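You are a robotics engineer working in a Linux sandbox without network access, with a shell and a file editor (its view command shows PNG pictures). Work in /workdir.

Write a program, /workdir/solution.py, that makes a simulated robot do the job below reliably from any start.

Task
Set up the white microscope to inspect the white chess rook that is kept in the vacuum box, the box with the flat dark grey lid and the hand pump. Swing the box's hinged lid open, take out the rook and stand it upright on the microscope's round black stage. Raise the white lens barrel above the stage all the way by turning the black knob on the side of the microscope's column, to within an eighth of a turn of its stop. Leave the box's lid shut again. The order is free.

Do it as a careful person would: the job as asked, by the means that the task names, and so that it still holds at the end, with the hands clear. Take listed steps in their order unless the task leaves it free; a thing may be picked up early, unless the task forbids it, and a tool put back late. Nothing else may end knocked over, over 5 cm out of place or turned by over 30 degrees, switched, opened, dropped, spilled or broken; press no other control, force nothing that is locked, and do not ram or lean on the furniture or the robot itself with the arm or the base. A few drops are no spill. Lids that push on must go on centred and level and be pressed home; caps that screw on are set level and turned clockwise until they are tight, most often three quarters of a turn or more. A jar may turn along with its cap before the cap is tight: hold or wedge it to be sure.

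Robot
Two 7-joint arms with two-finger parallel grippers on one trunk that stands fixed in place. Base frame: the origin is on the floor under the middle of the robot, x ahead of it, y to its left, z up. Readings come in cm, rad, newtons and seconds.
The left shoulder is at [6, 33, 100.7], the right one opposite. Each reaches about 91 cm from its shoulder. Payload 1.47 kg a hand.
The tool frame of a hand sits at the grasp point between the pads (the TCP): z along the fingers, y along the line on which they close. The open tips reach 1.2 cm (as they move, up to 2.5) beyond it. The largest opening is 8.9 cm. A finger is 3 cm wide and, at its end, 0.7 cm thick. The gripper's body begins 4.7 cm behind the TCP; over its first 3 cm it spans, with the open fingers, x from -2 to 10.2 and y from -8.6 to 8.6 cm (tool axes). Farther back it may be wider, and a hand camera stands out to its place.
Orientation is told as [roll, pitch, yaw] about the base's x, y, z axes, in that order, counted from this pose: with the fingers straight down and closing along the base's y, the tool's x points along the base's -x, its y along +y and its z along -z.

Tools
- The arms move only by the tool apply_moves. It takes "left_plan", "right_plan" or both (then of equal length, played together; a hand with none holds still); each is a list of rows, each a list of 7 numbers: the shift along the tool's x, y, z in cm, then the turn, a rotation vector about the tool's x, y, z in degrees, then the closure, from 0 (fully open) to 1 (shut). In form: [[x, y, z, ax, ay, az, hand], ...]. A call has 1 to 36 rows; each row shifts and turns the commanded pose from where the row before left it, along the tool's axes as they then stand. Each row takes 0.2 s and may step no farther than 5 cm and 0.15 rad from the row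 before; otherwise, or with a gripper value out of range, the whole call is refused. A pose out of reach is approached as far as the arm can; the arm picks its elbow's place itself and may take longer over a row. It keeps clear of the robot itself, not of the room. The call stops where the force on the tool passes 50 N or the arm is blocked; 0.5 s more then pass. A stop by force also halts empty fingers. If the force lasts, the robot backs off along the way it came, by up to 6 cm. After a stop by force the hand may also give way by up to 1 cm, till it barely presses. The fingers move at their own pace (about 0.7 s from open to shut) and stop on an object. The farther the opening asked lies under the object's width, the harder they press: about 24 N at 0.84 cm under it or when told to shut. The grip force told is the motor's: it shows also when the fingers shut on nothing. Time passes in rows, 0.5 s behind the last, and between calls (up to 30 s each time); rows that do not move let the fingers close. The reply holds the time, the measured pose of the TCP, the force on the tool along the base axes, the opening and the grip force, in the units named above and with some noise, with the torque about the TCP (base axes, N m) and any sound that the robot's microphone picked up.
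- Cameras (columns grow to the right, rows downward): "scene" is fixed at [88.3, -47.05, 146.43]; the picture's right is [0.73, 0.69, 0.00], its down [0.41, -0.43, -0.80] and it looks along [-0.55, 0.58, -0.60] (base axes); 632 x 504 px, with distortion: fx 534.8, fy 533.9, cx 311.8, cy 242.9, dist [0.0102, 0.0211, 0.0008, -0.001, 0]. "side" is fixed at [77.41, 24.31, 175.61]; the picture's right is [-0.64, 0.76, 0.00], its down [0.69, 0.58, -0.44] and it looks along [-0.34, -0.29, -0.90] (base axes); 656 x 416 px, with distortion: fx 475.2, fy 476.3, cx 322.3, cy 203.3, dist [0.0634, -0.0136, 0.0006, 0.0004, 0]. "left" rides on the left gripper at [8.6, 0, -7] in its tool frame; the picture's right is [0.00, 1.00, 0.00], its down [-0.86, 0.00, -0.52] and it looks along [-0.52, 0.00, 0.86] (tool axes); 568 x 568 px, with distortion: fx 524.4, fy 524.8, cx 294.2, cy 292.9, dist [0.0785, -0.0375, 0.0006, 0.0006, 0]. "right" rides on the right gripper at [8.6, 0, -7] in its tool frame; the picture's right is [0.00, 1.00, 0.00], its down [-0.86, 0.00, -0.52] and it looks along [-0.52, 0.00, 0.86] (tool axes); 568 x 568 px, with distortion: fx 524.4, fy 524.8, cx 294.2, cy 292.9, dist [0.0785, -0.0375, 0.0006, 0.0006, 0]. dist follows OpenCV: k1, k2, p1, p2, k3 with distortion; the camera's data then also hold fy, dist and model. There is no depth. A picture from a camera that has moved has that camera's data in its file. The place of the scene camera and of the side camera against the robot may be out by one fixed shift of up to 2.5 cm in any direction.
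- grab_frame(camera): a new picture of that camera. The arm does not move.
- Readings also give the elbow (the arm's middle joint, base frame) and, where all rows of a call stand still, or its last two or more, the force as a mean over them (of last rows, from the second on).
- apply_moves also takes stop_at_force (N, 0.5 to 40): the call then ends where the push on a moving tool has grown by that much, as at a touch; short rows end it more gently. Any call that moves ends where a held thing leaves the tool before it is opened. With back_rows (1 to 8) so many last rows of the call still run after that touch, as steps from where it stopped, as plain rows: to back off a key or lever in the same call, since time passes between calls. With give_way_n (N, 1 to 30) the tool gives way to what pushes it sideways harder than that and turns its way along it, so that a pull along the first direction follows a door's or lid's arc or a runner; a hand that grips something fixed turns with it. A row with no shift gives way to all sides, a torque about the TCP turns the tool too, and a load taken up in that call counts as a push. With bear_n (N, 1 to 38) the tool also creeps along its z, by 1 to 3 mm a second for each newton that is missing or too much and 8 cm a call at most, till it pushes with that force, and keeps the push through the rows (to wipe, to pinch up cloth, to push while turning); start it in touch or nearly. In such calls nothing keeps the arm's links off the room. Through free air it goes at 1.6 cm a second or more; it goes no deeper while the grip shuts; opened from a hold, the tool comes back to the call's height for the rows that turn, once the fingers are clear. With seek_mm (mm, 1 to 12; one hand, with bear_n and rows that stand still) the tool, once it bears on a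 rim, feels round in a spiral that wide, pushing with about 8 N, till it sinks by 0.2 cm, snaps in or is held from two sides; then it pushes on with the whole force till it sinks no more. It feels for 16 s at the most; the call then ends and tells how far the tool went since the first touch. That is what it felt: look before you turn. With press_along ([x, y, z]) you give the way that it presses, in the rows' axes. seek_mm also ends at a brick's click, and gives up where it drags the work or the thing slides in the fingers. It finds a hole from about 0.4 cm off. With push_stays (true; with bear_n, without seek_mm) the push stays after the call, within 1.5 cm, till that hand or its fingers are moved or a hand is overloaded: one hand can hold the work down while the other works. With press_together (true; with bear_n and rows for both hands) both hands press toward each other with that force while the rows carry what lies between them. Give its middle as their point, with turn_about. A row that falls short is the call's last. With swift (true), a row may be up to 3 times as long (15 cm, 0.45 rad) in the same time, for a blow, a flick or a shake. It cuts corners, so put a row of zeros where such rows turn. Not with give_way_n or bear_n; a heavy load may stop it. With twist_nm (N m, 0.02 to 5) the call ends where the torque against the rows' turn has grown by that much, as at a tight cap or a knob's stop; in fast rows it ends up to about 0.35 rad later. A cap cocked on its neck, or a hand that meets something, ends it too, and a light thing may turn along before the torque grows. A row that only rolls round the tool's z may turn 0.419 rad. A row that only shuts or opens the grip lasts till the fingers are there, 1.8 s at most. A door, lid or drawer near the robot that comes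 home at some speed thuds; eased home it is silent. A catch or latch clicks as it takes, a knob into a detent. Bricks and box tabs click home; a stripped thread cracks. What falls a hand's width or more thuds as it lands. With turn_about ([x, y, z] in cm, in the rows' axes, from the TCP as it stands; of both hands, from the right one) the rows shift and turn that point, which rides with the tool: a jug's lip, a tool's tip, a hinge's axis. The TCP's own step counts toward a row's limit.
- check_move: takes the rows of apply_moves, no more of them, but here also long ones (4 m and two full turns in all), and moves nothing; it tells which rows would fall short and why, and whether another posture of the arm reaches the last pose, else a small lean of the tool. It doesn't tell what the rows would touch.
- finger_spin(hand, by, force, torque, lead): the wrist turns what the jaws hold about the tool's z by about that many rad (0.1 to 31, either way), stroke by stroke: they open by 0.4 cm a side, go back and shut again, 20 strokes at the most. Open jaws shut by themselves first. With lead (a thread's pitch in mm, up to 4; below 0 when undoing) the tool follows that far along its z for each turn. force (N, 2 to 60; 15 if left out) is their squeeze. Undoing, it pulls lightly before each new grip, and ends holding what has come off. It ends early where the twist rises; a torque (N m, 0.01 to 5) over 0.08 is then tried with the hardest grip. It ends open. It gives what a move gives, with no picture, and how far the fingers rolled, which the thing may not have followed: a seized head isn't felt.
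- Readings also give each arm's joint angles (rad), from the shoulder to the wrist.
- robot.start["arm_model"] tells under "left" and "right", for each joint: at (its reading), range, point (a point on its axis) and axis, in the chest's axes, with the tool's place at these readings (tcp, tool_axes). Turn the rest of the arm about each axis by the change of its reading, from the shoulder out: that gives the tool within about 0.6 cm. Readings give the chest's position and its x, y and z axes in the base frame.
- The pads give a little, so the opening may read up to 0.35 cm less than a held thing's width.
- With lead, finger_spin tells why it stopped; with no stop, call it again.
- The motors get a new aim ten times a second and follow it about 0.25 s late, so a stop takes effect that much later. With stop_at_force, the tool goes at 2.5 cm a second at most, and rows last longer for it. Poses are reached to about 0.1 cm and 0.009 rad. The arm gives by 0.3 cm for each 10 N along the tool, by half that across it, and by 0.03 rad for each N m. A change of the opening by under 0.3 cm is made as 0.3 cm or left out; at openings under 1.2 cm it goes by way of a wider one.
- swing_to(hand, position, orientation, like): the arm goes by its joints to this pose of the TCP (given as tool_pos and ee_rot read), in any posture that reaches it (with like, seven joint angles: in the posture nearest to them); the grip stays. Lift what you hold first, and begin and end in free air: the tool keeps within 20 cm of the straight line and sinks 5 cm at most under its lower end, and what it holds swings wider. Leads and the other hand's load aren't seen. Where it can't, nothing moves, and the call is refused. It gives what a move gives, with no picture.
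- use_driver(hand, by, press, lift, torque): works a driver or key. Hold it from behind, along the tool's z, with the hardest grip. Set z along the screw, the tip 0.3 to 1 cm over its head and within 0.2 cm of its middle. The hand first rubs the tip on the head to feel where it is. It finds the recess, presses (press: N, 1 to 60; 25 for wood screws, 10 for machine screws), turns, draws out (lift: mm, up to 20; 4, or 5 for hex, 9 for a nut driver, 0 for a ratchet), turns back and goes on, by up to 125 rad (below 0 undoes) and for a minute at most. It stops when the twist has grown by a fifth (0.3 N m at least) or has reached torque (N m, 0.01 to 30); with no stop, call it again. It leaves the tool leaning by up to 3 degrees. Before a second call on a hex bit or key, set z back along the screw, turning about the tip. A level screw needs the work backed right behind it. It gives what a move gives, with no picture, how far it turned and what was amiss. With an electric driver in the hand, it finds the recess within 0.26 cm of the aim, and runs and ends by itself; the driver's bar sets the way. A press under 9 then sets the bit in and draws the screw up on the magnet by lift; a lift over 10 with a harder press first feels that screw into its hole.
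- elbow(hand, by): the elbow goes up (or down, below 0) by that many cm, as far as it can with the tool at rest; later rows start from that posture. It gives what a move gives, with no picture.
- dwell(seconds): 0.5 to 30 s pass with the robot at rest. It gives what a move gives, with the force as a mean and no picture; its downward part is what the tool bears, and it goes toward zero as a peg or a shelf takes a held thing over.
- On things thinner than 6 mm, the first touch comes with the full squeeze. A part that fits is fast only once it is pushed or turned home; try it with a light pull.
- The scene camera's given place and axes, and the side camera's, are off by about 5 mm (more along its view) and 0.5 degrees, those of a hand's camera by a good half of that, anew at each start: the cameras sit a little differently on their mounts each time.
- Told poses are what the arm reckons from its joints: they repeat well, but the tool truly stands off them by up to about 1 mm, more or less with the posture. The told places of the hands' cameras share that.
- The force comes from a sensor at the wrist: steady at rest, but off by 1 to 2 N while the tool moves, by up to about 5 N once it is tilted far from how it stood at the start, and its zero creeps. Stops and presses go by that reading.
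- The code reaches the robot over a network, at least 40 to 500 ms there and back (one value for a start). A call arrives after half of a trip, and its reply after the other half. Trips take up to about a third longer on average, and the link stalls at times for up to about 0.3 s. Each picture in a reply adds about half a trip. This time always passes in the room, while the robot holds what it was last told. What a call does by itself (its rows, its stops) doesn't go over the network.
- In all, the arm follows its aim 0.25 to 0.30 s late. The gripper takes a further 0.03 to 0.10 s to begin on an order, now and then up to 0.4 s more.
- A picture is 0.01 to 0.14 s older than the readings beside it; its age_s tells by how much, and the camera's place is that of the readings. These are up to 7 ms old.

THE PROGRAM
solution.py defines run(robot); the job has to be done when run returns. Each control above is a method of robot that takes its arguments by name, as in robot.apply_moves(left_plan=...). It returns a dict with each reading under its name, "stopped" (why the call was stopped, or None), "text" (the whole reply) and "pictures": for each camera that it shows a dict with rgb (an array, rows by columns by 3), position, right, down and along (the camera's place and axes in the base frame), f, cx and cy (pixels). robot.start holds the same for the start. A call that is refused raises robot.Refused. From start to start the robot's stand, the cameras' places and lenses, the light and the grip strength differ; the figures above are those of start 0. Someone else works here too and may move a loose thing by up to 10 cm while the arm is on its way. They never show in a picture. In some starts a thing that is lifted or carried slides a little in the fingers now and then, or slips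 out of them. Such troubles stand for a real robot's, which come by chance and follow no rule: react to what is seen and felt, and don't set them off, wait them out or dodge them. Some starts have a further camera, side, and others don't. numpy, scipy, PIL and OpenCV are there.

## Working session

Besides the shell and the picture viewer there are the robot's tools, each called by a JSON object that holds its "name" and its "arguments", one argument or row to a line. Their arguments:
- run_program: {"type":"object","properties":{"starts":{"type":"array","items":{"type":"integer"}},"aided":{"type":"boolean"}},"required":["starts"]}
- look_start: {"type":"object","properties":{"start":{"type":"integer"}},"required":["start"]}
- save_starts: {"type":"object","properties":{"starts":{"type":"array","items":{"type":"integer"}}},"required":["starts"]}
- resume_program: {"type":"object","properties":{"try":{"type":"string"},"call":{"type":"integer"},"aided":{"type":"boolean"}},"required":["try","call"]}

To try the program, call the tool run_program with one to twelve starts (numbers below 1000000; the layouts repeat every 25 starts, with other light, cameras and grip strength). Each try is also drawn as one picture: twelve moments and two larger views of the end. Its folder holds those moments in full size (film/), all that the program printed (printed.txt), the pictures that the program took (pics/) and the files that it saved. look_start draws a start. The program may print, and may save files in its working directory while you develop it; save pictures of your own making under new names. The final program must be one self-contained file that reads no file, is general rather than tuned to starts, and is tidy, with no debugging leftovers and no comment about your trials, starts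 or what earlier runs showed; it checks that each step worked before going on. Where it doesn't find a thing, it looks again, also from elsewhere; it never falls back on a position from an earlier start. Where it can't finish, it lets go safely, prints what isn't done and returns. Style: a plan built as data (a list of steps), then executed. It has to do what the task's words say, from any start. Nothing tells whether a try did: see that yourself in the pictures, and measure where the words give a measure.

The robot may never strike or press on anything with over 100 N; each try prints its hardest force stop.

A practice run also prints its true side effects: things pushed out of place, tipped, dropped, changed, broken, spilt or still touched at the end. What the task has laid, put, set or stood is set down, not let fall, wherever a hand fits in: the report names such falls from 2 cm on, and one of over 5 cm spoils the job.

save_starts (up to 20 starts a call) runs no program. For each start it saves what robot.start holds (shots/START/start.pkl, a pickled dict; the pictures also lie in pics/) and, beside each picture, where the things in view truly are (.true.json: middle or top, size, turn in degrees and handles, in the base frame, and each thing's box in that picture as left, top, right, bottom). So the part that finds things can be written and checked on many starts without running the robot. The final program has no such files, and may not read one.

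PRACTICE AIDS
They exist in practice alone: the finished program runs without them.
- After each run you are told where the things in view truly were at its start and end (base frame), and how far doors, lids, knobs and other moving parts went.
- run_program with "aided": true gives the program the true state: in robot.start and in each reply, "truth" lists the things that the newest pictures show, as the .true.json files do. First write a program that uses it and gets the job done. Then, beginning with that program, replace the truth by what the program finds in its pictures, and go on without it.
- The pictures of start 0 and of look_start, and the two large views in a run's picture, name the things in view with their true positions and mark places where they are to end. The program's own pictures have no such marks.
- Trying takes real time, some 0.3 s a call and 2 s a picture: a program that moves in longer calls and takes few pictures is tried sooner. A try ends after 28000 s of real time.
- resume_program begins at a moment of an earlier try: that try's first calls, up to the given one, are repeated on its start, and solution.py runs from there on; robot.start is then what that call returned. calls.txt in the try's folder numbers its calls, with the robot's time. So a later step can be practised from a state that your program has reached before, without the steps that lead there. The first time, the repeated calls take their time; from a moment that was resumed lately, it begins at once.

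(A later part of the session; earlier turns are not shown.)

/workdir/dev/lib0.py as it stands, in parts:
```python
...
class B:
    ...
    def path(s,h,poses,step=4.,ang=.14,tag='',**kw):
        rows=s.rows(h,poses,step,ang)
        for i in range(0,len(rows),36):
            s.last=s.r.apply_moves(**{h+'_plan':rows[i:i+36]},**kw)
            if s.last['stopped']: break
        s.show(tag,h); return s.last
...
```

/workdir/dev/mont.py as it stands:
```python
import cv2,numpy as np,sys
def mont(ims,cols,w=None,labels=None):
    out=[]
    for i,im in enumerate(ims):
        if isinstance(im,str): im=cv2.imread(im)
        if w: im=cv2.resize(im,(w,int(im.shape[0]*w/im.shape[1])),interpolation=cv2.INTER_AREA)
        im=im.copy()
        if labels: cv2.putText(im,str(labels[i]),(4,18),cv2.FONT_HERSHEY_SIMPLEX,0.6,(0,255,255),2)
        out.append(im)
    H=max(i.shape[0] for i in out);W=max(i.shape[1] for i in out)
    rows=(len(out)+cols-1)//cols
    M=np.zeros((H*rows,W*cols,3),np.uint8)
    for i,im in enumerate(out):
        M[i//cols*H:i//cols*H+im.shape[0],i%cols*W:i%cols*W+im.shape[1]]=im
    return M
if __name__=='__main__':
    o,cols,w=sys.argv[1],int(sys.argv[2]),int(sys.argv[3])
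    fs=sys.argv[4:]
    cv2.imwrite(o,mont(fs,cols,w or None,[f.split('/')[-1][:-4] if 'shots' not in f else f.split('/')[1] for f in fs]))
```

View /workdir/runs/007_start3/film.png

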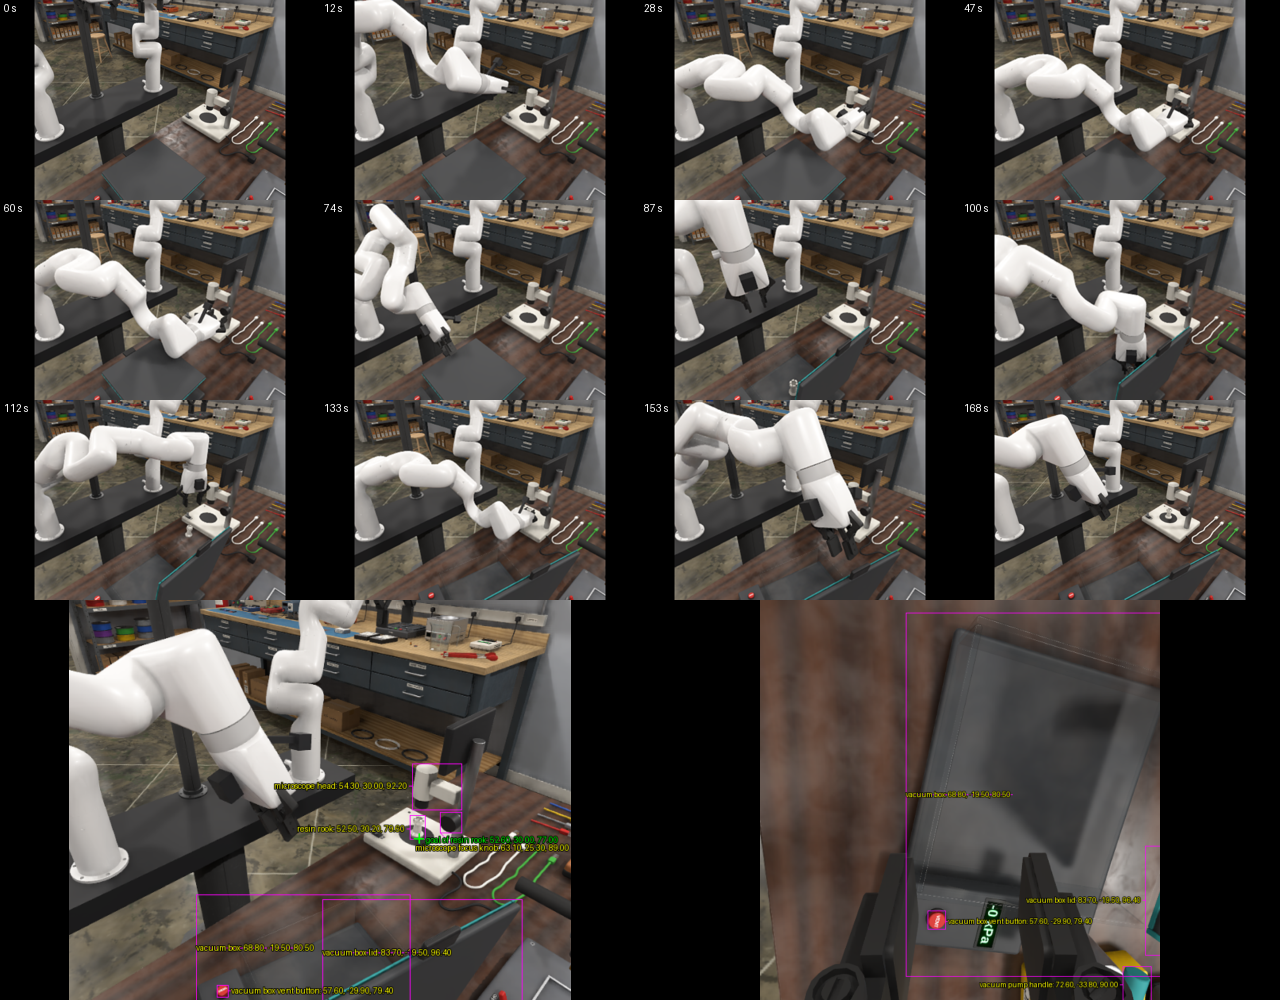

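```bash
cd /workdir; mkdir -p src; cat > src/a_geometry.py <<'EOF'
"""Set up the microscope for the chess rook that is kept in the vacuum box.

The right hand does the work and the looking.  The microscope, the box and the
rook are known by their shapes alone; where they are is found by fitting those
shapes' outlines to the hand camera's pictures.  Every motion is checked for
clearance against the fitted shapes before it is made.  The job is the list
PLAN at the end of this file.

Lengths are in cm, angles in degrees (joint angles in rad), poses are 4x4
matrices in the base frame.
"""
import itertools
from collections import namedtuple
from functools import lru_cache

import cv2
import numpy as np
from scipy.optimize import least_squares
from scipy.spatial.transform import Rotation


class Setback(Exception):
    """A step did not work out this time."""


# ---------------------------------------------------------------- poses

def shift(x=0.0, y=0.0, z=0.0):
    pose = np.eye(4)
    pose[:3, 3] = x, y, z
    return pose


def turn(axis, degrees):
    i, j = {"x": (1, 2), "y": (2, 0), "z": (0, 1)}[axis]
    cos, sin = np.cos(np.radians(degrees)), np.sin(np.radians(degrees))
    pose = np.eye(4)
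    pose[[i, i, j, j], [i, j, i, j]] = cos, -sin, sin, cos
    return pose


def pose_of(position, axes):
    pose = shift(*position)
    pose[:3, :3] = axes
    return pose


def to_base(pose, points):
    return np.asarray(points) @ pose[:3, :3].T + pose[:3, 3]


def to_own(pose, points):
    return (np.asarray(points) - pose[:3, 3]) @ pose[:3, :3]


def unit(vectors):
    vectors = np.asarray(vectors, float)
    return vectors / np.maximum(np.linalg.norm(vectors, axis=-1, keepdims=True), 1e-9)


def turn_between(start, end):
    """The rotation vector from one pose to another, in the first one's axes."""
    return Rotation.from_matrix(start[:3, :3].T @ end[:3, :3]).as_rotvec()


def gap(start, end):
    return np.linalg.norm(end[:3, 3] - start[:3, 3])


def subdivide(poses, step, angle):
    """The straight way through the poses, in pieces of at most step cm and angle rad."""
    way = [poses[0]]
    for start, end in zip(poses, poses[1:]):
        rotation = turn_between(start, end)
        count = int(max(gap(start, end) / step, np.linalg.norm(rotation) / angle)) + 1
        for share in np.arange(1, count + 1) / count:
            way.append(pose_of(start[:3, 3] + share * (end[:3, 3] - start[:3, 3]),
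                               start[:3, :3] @ Rotation.from_rotvec(share * rotation).as_matrix()))
    return way


# ---------------------------------------------------------------- shapes

# A part is a block or a drum (a cylinder along its own z).  Its shade tells how its
# outline stands out: LIGHT, DARK, either way (PLAIN), or not to be relied on (None).
Part = namedtuple("Part", "name pose half drum bevel shade opaque")
LIGHT, DARK, PLAIN = 1, -1, 0


def block(name, xs, ys, zs, bevel=0.0, shade=None, opaque=True):
    spans = np.array([xs, ys, zs], float)
    half = tuple((spans[:, 1] - spans[:, 0]) / 2)
    return Part(name, shift(*spans.mean(axis=1)), half, False, bevel, shade, opaque)


def drum(name, centre, radius, length, along="z", shade=None, opaque=True):
    lie = turn("x", 90) if along == "y" else np.eye(4)
    return Part(name, shift(*centre) @ lie, (radius, radius, length / 2), True, 0.0, shade, opaque)


def moved(pose, parts):
    return [part._replace(pose=pose @ part.pose) for part in parts]


def distance(part, points):
    """How far points lie outside a part; below zero inside it."""
    own = np.abs(to_own(part.pose, points))
    if part.drum:
        over = np.stack([np.hypot(own[..., 0], own[..., 1]), own[..., 2]], axis=-1) - part.half[1:]
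    else:
        over = own - part.half + part.bevel
    return np.linalg.norm(np.maximum(over, 0), axis=-1) + np.minimum(over.max(axis=-1), 0) - part.bevel


@lru_cache(maxsize=None)
def rim_points(half, is_drum, bevel):
    """Points along a part's edges, in its own frame; their hull is the part."""
    if is_drum:
        angles = np.linspace(0, 2 * np.pi, 40, endpoint=False)
        ring = np.stack([np.cos(angles), np.sin(angles)], axis=1) * half[0]
        return np.array([[*xy, z] for xy in ring for z in (-half[2], half[2])])
    grid = np.array(list(itertools.product(np.linspace(-1, 1, 7), repeat=3)))
    edges = grid[(np.abs(grid) == 1).sum(axis=1) >= 2] * (np.array(half) - bevel)
    ball = unit(list(itertools.product((-1, 0, 1), repeat=3))) * bevel
    return np.unique((edges[:, None] + ball).reshape(-1, 3), axis=0)


class Thing:
    """A known shape.  Its state is x, y, z, heading, and the setting of its one joint."""

    def __init__(self, state):
        self.state = np.array(state, float)

    @property
    def position(self):
        return self.state[:3]

    @property
    def frame(self):
        return shift(*self.position) @ turn("z", self.state[3])

    def parts(self):
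        return moved(self.frame, self.own_parts(self.state[4]))

    def with_joint(self, setting):
        return type(self)([*self.state[:4], setting])


class Microscope(Thing):
    """Origin on the bench under the stage's middle, x toward the column; joint: the barrel's rise."""

    name = "microscope"
    STAGE_HEIGHT, STAGE_RADIUS = 3.0, 4.5
    KNOB_FACE = (10.5, -6.0, 15.0)
    KNOB_WIDTH = 4.0
    FULL_RISE = 3.6
    # Places that show a colour, each with the weight that it has in the search.
    MARKS = ([((x, y, 3), "light", 1 / 12) for x, y in
              [(-9, 0), (-9, 4), (-9, 8), (-3, -8.3), (0, 6), (0, 8.3), (0, -6), (-6, 0), (5, -8.3),
               (11.8, -8.3), (5, 8.3), (-4.3, -4.3)]]
             + [((x, y, 3), "light", -1 / 6) for x, y in
                [(-3.5, 0), (0, -3.5), (0, 3.5), (-2.5, -2.5), (-2.5, 2.5), (0, 0)]]
             + [((x, y, 3), "light", -1 / 12) for x, y in
                [(-13, -6), (-13, 6), (-7, -12), (2, -12), (11, -12), (-7, 12)]]
             + [((-7, -7.2, 3), "light", -1 / 6)])

    @staticmethod
    def own_parts(rise):
        head = [drum("barrel", (0, 0, 15.0), 2.5, 8.0, shade=LIGHT),
                drum("lens", (0, 0, 9.8), 1.7, 2.4, shade=DARK),
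                block("bracket", (2.3, 9.0), (-1.7, 1.7), (13.0, 17.0), 0.4, LIGHT)]
        return [block("foot", (-10, 13), (-9.5, 9.5), (0, 3), 0.7, LIGHT),
                drum("stage", (0, 0, 3.0), 4.5, 0.02, shade=DARK),
                drum("lamp", (-7.3, 7.3, 3.0), 0.35, 0.02, shade=DARK),
                block("switch", (-9.0, -5.5), (-8.3, -6.1), (3, 5.6)),
                drum("column", (10.5, 0, 18), 1.3, 30, shade=PLAIN),
                drum("knob", (10.5, -5.0, 15), 2.0, 2.0, "y", DARK),
                block("screen", (7.0, 9.2), (-9, 9), (26, 37.5), 0.5, DARK),
                *moved(shift(z=rise), head)]


class VacuumBox(Thing):
    """Origin on the bench under the chamber's middle, x toward the hinge; joint: the lid's angle."""

    name = "vacuum box"
    FLOOR_HEIGHT, INSIDE = 1.6, 11.2
    HINGE = (12.0, 0.0, 10.4)
    TAB_REACH = 26.4
    MARKS = ([((-8.5, -16.2, 5.7), "red", 1.0)]
             + [((7, y, 16.8), "teal", 1 / 3) for y in (-19, -16.5, -14)]
             + [((x, y, 1.6), "grey", 1 / 6) for x in (-11, -4) for y in (-8, 1, 10)]
             + [((x, y, 0), "grey", -1 / 6) for x, y in
                [(-15, -17), (-15, -6), (-15, 10), (-10, 15.5), (0, 15.5), (10, 15.5)]])

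    @classmethod
    def own_parts(cls, angle):
        lid = [block("lid", (-24, 0), (-12, 12), (0, 0.7), 0.3, PLAIN),
               block("tab", (-26.4, -24), (-2.1, 2.1), (0.1, 0.7), 0.2, PLAIN)]
        sides = [(-12, -cls.INSIDE), (cls.INSIDE, 12)]
        walls = ([block("wall", side, (-12, 12), (1.6, 10.4), opaque=False) for side in sides]
                 + [block("wall", (-12, 12), side, (1.6, 10.4), opaque=False) for side in sides])
        return [block("plate", (-12.5, 12.5), (-20, 13), (0, 1.6), 0.6, PLAIN),
                block("console", (-12, 1), (-20, -12.5), (1.6, 5), 0.5, PLAIN),
                drum("button", (-8.5, -16.2, 5.35), 1.0, 0.7, shade=PLAIN),
                drum("pump", (7, -16.5, 7.3), 2.0, 11.4, shade=PLAIN),
                drum("pump handle", (7, -16.5, 16), 1.0, 8, "y", PLAIN),
                *walls, *moved(shift(*cls.HINGE) @ turn("y", angle), lid)]


class Rook(Thing):
    """Origin in its middle; joint: how far its crown leans from the vertical, toward its heading."""

    name = "rook"
    RADIUS, HEIGHT = 1.55, 5.2

    @staticmethod
    def own_parts(lean):
        return moved(turn("y", lean), [drum("rook foot", (0, 0, -2.25), 1.6, 0.7, shade=PLAIN),
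                                       drum("rook shaft", (0, 0, -0.2), 0.95, 2.8, shade=PLAIN),
                                       drum("rook crown", (0, 0, 1.85), 1.3, 1.3, shade=PLAIN)])
EOF
cat > src/b_hand.py <<'EOF'


# ---------------------------------------------------------------- the hand's shape

FULL_OPENING = 8.9
HAND_CAMERA = pose_of((8.6, 0, -7), np.array([[0, -0.854, -0.52], [1, 0, 0], [0, -0.52, 0.854]]))


def finger_tip(opening):
    """How far the finger tips reach beyond the TCP: the fingers ride on 5.5 cm links."""
    return np.sqrt(5.5 ** 2 - (opening / 2 - 0.9) ** 2) - 3.0


def finger_parts(opening):
    tip, pad = finger_tip(opening), opening / 2
    finger = [block("pad", (-1.5, 1.5), (pad, pad + 0.7), (tip - 4.5, tip)),
              block("finger", (-1.5, 1.5), (pad + 0.3, pad + 1.3), (tip - 4.5, tip - 1.8)),
              block("knuckle", (-1.7, 1.7), (pad, pad + 3.4), (tip - 7, tip - 3.6))]
    return finger + moved(turn("z", 180), finger)
EOF
cat > src/c_vision.py <<'EOF'


# ---------------------------------------------------------------- seeing

class View:
    """A picture without its distortion, the camera's pose, and the pixels that no finger hides."""

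    def __init__(self, picture, tool=None, opening=FULL_OPENING):
        self.focus = np.array([picture["f"], picture.get("fy", picture["f"])])
        self.centre = np.array([picture["cx"], picture["cy"]])
        lens = np.array([[self.focus[0], 0, self.centre[0]], [0, self.focus[1], self.centre[1]], [0, 0, 1]])
        bend = np.array(picture.get("dist", np.zeros(5)), float)
        rgb = np.asarray(picture["rgb"], np.float32) / 255
        self.image = cv2.GaussianBlur(cv2.undistort(rgb, lens, bend), (0, 0), 0.8)
        axes = np.array([picture["right"], picture["down"], picture["along"]], float).T
        self.pose = pose_of(picture["position"], Rotation.from_matrix(axes).as_matrix())
        self.free = (cv2.undistort(np.ones(rgb.shape[:2], np.float32), lens, bend) > 0.99).astype(np.uint8)
        if tool is not None:
            for part in moved(tool, finger_parts(opening)):
                pixels, depth = self.project(to_base(part.pose, rim_points(*part[2:5])))
                cv2.fillConvexPoly(self.free, cv2.convexHull(pixels[depth > 1].astype(np.int32)), 0)
        self.free = cv2.erode(self.free, np.ones((21, 21), np.uint8))
        self.free[:5] = self.free[-5:] = self.free[:, :5] = self.free[:, -5:] = 0

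    def project(self, points, correction=np.eye(4)):
        own = to_own(self.pose @ correction, points)
        depth = own[..., 2]
        return own[..., :2] / np.maximum(depth, 0.5)[..., None] * self.focus + self.centre, depth

    def read(self, layer, pixels):
        """A layer's values at the nearest pixels; those outside the picture read its border."""
        rows = np.clip(pixels[..., 1] + 0.5, 0, layer.shape[0] - 1).astype(np.intp)
        columns = np.clip(pixels[..., 0] + 0.5, 0, layer.shape[1] - 1).astype(np.intp)
        return layer[rows, columns]

    def colours(self):
        """Layers from 0 to 1 that tell how light, red, teal and grey each pixel is."""
        smooth = cv2.GaussianBlur(self.image, (0, 0), 2) + 0.03
        red, green, blue = smooth.transpose(2, 0, 1)
        level = smooth.min(axis=2)
        layers = {"light": level / np.percentile(level, 98),
                  "red": (red - np.maximum(green, blue)) / red * 4 - 1.2,
                  "teal": (np.minimum(green, blue) - red) / green * 4 - 0.4,
                  "grey": 1.4 - (red - green) / red * 6}
        return {name: np.clip(layer, 0, 1) * self.free for name, layer in layers.items()}


def outline(view, parts, others, spacing):
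    """Visible points on the parts' outlines: part number, place in that part, outward direction."""
    numbers, places, normals = [], [], []
    for number, part in enumerate(parts):
        if part.shade is None:
            continue
        rim = rim_points(*part[2:5])
        pixels, depth = view.project(to_base(part.pose, rim))
        rim, pixels = rim[depth > 2], pixels[depth > 2]
        if len(rim) < 3:
            continue
        first = cv2.convexHull(pixels.astype(np.float32), returnPoints=False).ravel()
        second = np.roll(first, -1)
        sides = pixels[second] - pixels[first]
        lengths = np.linalg.norm(sides, axis=1)
        ends = np.cumsum(lengths)
        marks = np.arange(spacing / 2, ends[-1], max(spacing, ends[-1] / 400))
        side = np.searchsorted(ends, marks)
        share = (1 - (ends[side] - marks) / lengths[side])[:, None]
        own = rim[first[side]] * (1 - share) + rim[second[side]] * share
        points = to_base(part.pose, own)
        seen = view.read(view.free, view.project(points)[0]) > 0
        ray = points[seen, None] + unit(view.pose[:3, 3] - points[seen])[:, None] * RAY_STEPS[:, None]
        hidden = np.zeros(len(ray), bool)
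        for other in [*parts, *others]:
            if other is not part and other.opaque:
                hidden |= (distance(other, ray) < 0.02 * RAY_STEPS - 0.01).any(axis=1)
        seen[seen] = ~hidden
        numbers += [number] * seen.sum()
        places += list(own[seen])
        normals += list(unit(sides[side[seen]])[:, ::-1] * (1, -1))
    return np.array(numbers, int), np.reshape(places, (-1, 3)), np.reshape(normals, (-1, 2))


RAY_STEPS = np.concatenate([np.arange(0.25, 3, 0.35), np.arange(3, 24, 0.8)])


def outline_pixels(view, parts, numbers, places, correction=np.eye(4)):
    poses = np.array([part.pose for part in parts])[numbers]
    return view.project(np.einsum("nij,nj->ni", poses[:, :3, :3], places) + poses[:, :3, 3], correction)[0]


def nearest_edges(view, pixels, normals, shades, reach):
    """For each outline point: how far out the picture's edge lies, and how clear it is (0 to 1)."""
    offsets = np.arange(-reach - 2, reach + 2.1, 0.5)
    along = normals[:, None, None, ::-1] * (1, -1) * np.array([-2, 0, 2])[:, None]
    grid = (pixels[:, None, None] + normals[:, None, None] * offsets[:, None, None] + along).astype(np.float32)
    grid = grid.reshape(len(pixels), -1, 2)
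    strips = cv2.remap(view.image, grid[..., 0], grid[..., 1], cv2.INTER_LINEAR, borderMode=cv2.BORDER_REPLICATE)
    strips = strips.reshape(len(pixels), len(offsets), 3, 3).mean(axis=2)
    change = strips[:, :-4] - strips[:, 4:]
    lighter_inside = change.mean(axis=2)
    strength = np.abs(lighter_inside) + 2 * np.linalg.norm(change - lighter_inside[..., None], axis=2)
    strength *= lighter_inside * shades[:, None] >= 0
    before, here, after = strength[:, :-2], strength[:, 1:-1], strength[:, 2:]
    offsets = offsets[3:-3]
    contrast = here / (strips.mean(axis=(1, 2))[:, None] + 0.1)
    merit = (here >= before) * (here > after) * np.sqrt(contrast) * np.exp(-(offsets / reach) ** 2)
    best = np.arange(len(pixels)), merit.argmax(axis=1)
    peak = 0.25 * (after - before)[best] / np.maximum((2 * here - before - after)[best], 1e-6)
    return offsets[best[1]] + np.clip(peak, -0.25, 0.25), np.clip(contrast[best] / 0.08 - 0.4, 0, 1) * (merit[best] > 0)


def match(view, thing, others, reach, spacing=6):
    """The thing's outline points in a view, and the edges that they should lie on."""
    parts = thing.parts()
    numbers, places, normals = outline(view, parts, others, spacing)
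    if len(numbers) == 0:
        return numbers, places, normals, np.zeros((0, 2)), np.zeros(0), np.zeros(0)
    pixels = outline_pixels(view, parts, numbers, places)
    shades = np.array([parts[number].shade for number in numbers])
    offsets, clear = nearest_edges(view, pixels, normals, shades, reach)
    return numbers, places, normals, pixels + normals * offsets[:, None], offsets, clear


def agreement(thing, views, others=(), spacing=6):
    """The share of the thing's visible outline that lies on edges, in the view where it is least."""
    shares = []
    for view in views:
        *_, offsets, clear = match(view, thing, others, 4, spacing)
        shares.append((clear * np.exp(-(offsets / 2) ** 2)).sum() / max(len(clear), 20))
    return min(shares)


def small_motion(values):
    return pose_of(values[:3], Rotation.from_rotvec(values[3:], degrees=True).as_matrix())


MOUNT_DOUBT = np.array([0.3, 0.3, 0.3, 0.3, 0.3, 0.3])


def fit(thing, doubt, views, others=(), reaches=(14, 7, 4, 3), spacing=6, mount=False):
    """Fit a thing's state to the views; doubt tells how far each of its values may be off.

    With mount, the error of the camera's seat is fitted too: the views are corrected for it,
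    and the correction is returned beside the thing.
    """
    doubt = np.concatenate([doubt, MOUNT_DOUBT * mount])
    free = np.flatnonzero(doubt)
    guess, told, kind = np.concatenate([thing.state, np.zeros(6)]), [view.pose for view in views], type(thing)

    def unpack(scaled):
        values = guess.copy()
        values[free] += scaled * doubt[free]
        return kind(values[:5]), small_motion(values[5:])

    def misfit(scaled, matches, tolerance):
        trial, trial_seat = unpack(scaled)
        parts, errors = trial.parts(), [scaled]
        for view, (numbers, places, normals, edges, _, clear) in zip(views, matches):
            pixels = outline_pixels(view, parts, numbers, places, np.linalg.inv(seat) @ trial_seat)
            off = ((pixels - edges) * normals).sum(axis=1) / tolerance
            errors.append(np.sqrt(clear * np.log1p(off ** 2)) * np.sign(off))
        return np.concatenate(errors)

    scaled, seat = np.zeros(len(free)), np.eye(4)
    for reach in reaches:
        matches = [match(view, thing, others, reach, spacing) for view in views]
        scaled = least_squares(misfit, scaled, args=(matches, reach / 4), max_nfev=12).x
        thing, seat = unpack(scaled)
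        for view, pose in zip(views, told):
            view.pose = pose @ seat
    return thing, seat
EOF
cat > dev/vt.py <<'EOF'
import sys,glob,os,pickle
sys.path.insert(0,'/workdir/dev')
for f in sorted(glob.glob('/workdir/src/[abc]_*.py')): exec(compile(open(f).read(),f,'exec'))
from mont import mont
np.set_printoptions(suppress=True,precision=2,linewidth=200)
def ld(f): return pickle.load(open(f,'rb'))
def toolpose(r,h='right'): return pose_of(r[h+'_tool_pos'],Rotation.from_euler('xyz',r[h+'_ee_rot']).as_matrix()@np.diag([-1.,1,-1]))
def mkview(r,h='right'): return View(r['pictures'][h],toolpose(r,h),r[h+'_gripper_width'])
def tru(r):
    T={t['name']:t for t in r['truth']}; out={}
    if 'microscope stage' in T:
        s=T['microscope stage']; rise=3.6-T['microscope head']['now'] if 'microscope head' in T else (300-T['microscope focus knob']['now'])*.012
        out['mic']=Microscope([*s['top'][:2],74,s['yaw']+90,rise])
    if 'vacuum box lid' in T:
        l=T['vacuum box lid']; yaw=np.degrees(np.arctan2(-l['axis'][0],l['axis'][1])); a=l['now']
        h=to_base(turn('z',yaw)@shift(12,0,10.4)@turn('y',a),[-25.6,0,.4])
        out['box']=VacuumBox([*(np.array(l['handles'][0])-h)[:2],74,yaw,a])
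    if 'resin rook' in T:
        t=T['resin rook']; out['rook']=Rook([*t['centre'],t['yaw'],t['tilt']])
    return out
def draw(view,things,others=(),s=1.,sp=6):
    im=(255*np.clip(view.image[...,::-1],0,1)**.7).astype(np.uint8); im[view.free==0]//=2
    im=cv2.resize(im,None,fx=s,fy=s,interpolation=cv2.INTER_CUBIC)
    for t in things:
        n,pl,no,e,off,cl=match(view,t,others,4,sp)
        for p,o,c,nn in zip(e,off,cl,no):
            q=(p-nn*o+.5)*s-.5; col=(0,255,0) if c>.5 and abs(o)<1.2 else (0,200,255) if c>.5 else (0,0,255)
            cv2.circle(im,tuple(int(v*16) for v in q),16,col,-1,cv2.LINE_AA,4)
    return im
EOF
python3 -c "
exec(open('dev/vt.py').read())
import time
d='runs/007_start3/'
rs=[ld(d+n+'.pkl') for n in ['mic0','mic1','mic2','knob5']]; vs=[mkview(r) for r in rs]
m=tru(rs[0])['mic']; t=time.time()
m2,seat=fit(m,[0,0,0,0,0],vs,mount=True); print(time.time()-t,seat[:3,3],np.degrees(turn_between(np.eye(4),seat)),[agreement(m2,[v]) for v in vs])
ims=[draw(v,[m2]) for v in vs]
for n in ['box0','box1','tab_pre','box2','rook_above']:
    r=ld(d+n+'.pkl');v=mkview(r);v.pose=v.pose@seat;T=tru(r); ims.append(draw(v,[T[k] for k in T if k!='mic' and (k!='rook' or 'rook' in n)]))
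cv2.imwrite('view/a.png',mont(ims,3))
"

```

```text
0.4878861904144287 [-0.13  0.01 -0.35] [0.82 0.18 0.26] [np.float64(0.6829422643929671), np.float64(0.6717705776172913), np.float64(0.7206019085838324), np.float64(0.6676895680083349)]
```

View /workdir/view/a.png

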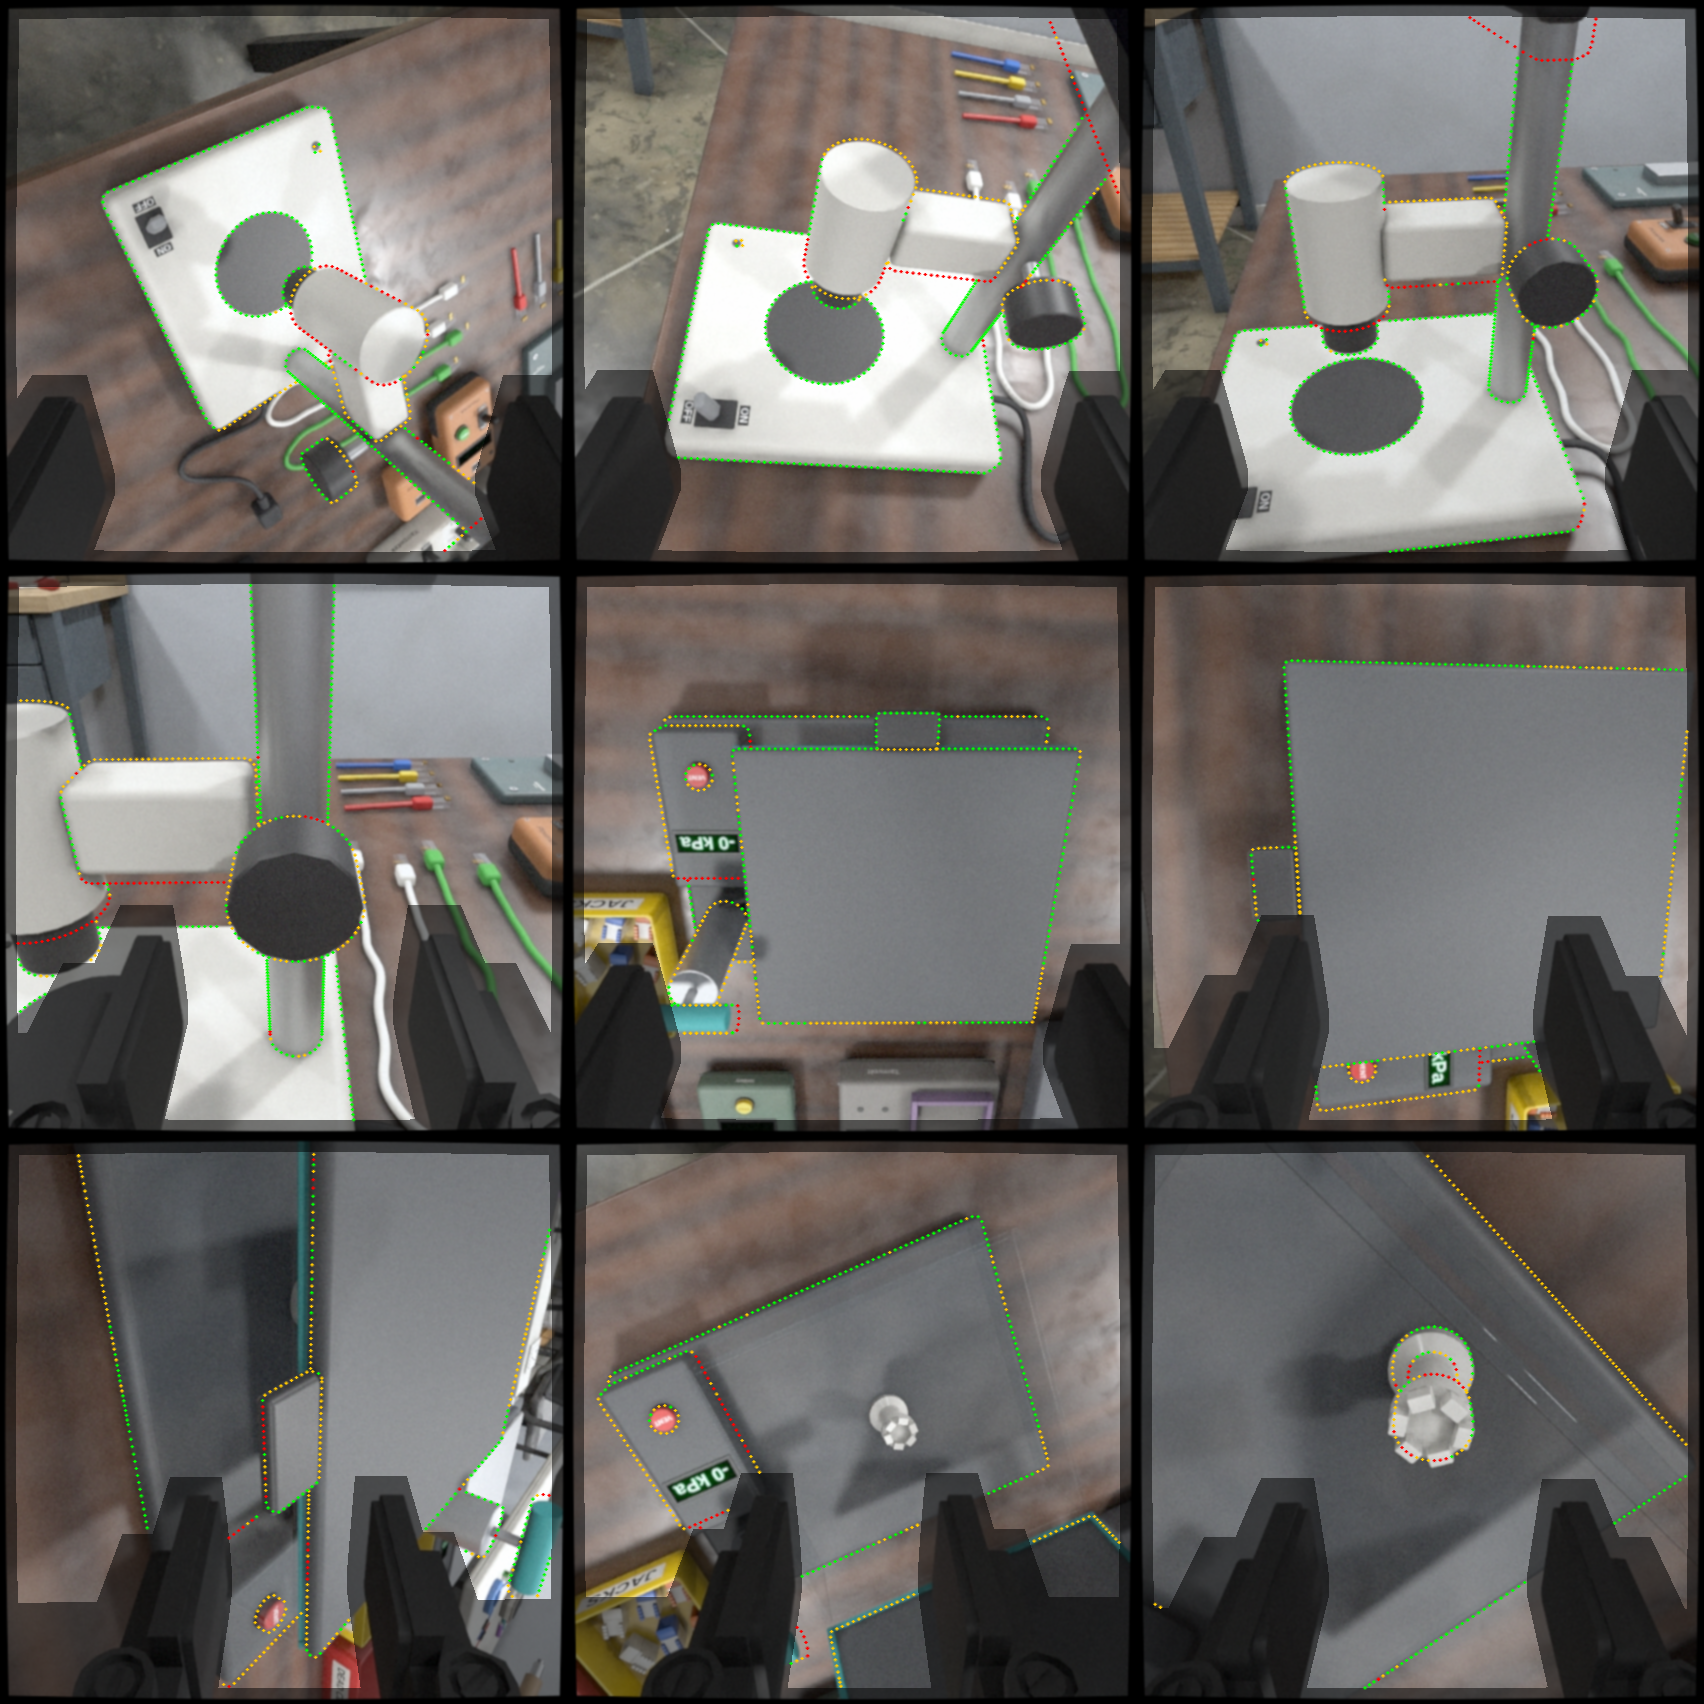

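```bash
cd /workdir; ls; ls dev src runs; wc -l src/* dev/*.py solution.py
```

```text
dev
pics
runs
shots
solution.py
src
start0
view
dev:
cam.py
gridview.py
kin.py
lib0.py
mont.py
truth.py
vt.py

runs:
003_start0
004_start0
005_start0
005_start1
006_start0
007_start2
007_start3

src:
a_geometry.py
b_hand.py
c_vision.py
  220 src/a_geometry.py
   19 src/b_hand.py
  170 src/c_vision.py
   22 dev/cam.py
   18 dev/gridview.py
   49 dev/kin.py
   62 dev/lib0.py
   19 dev/mont.py
    8 dev/truth.py
   29 dev/vt.py
  130 solution.py
  746 total
```

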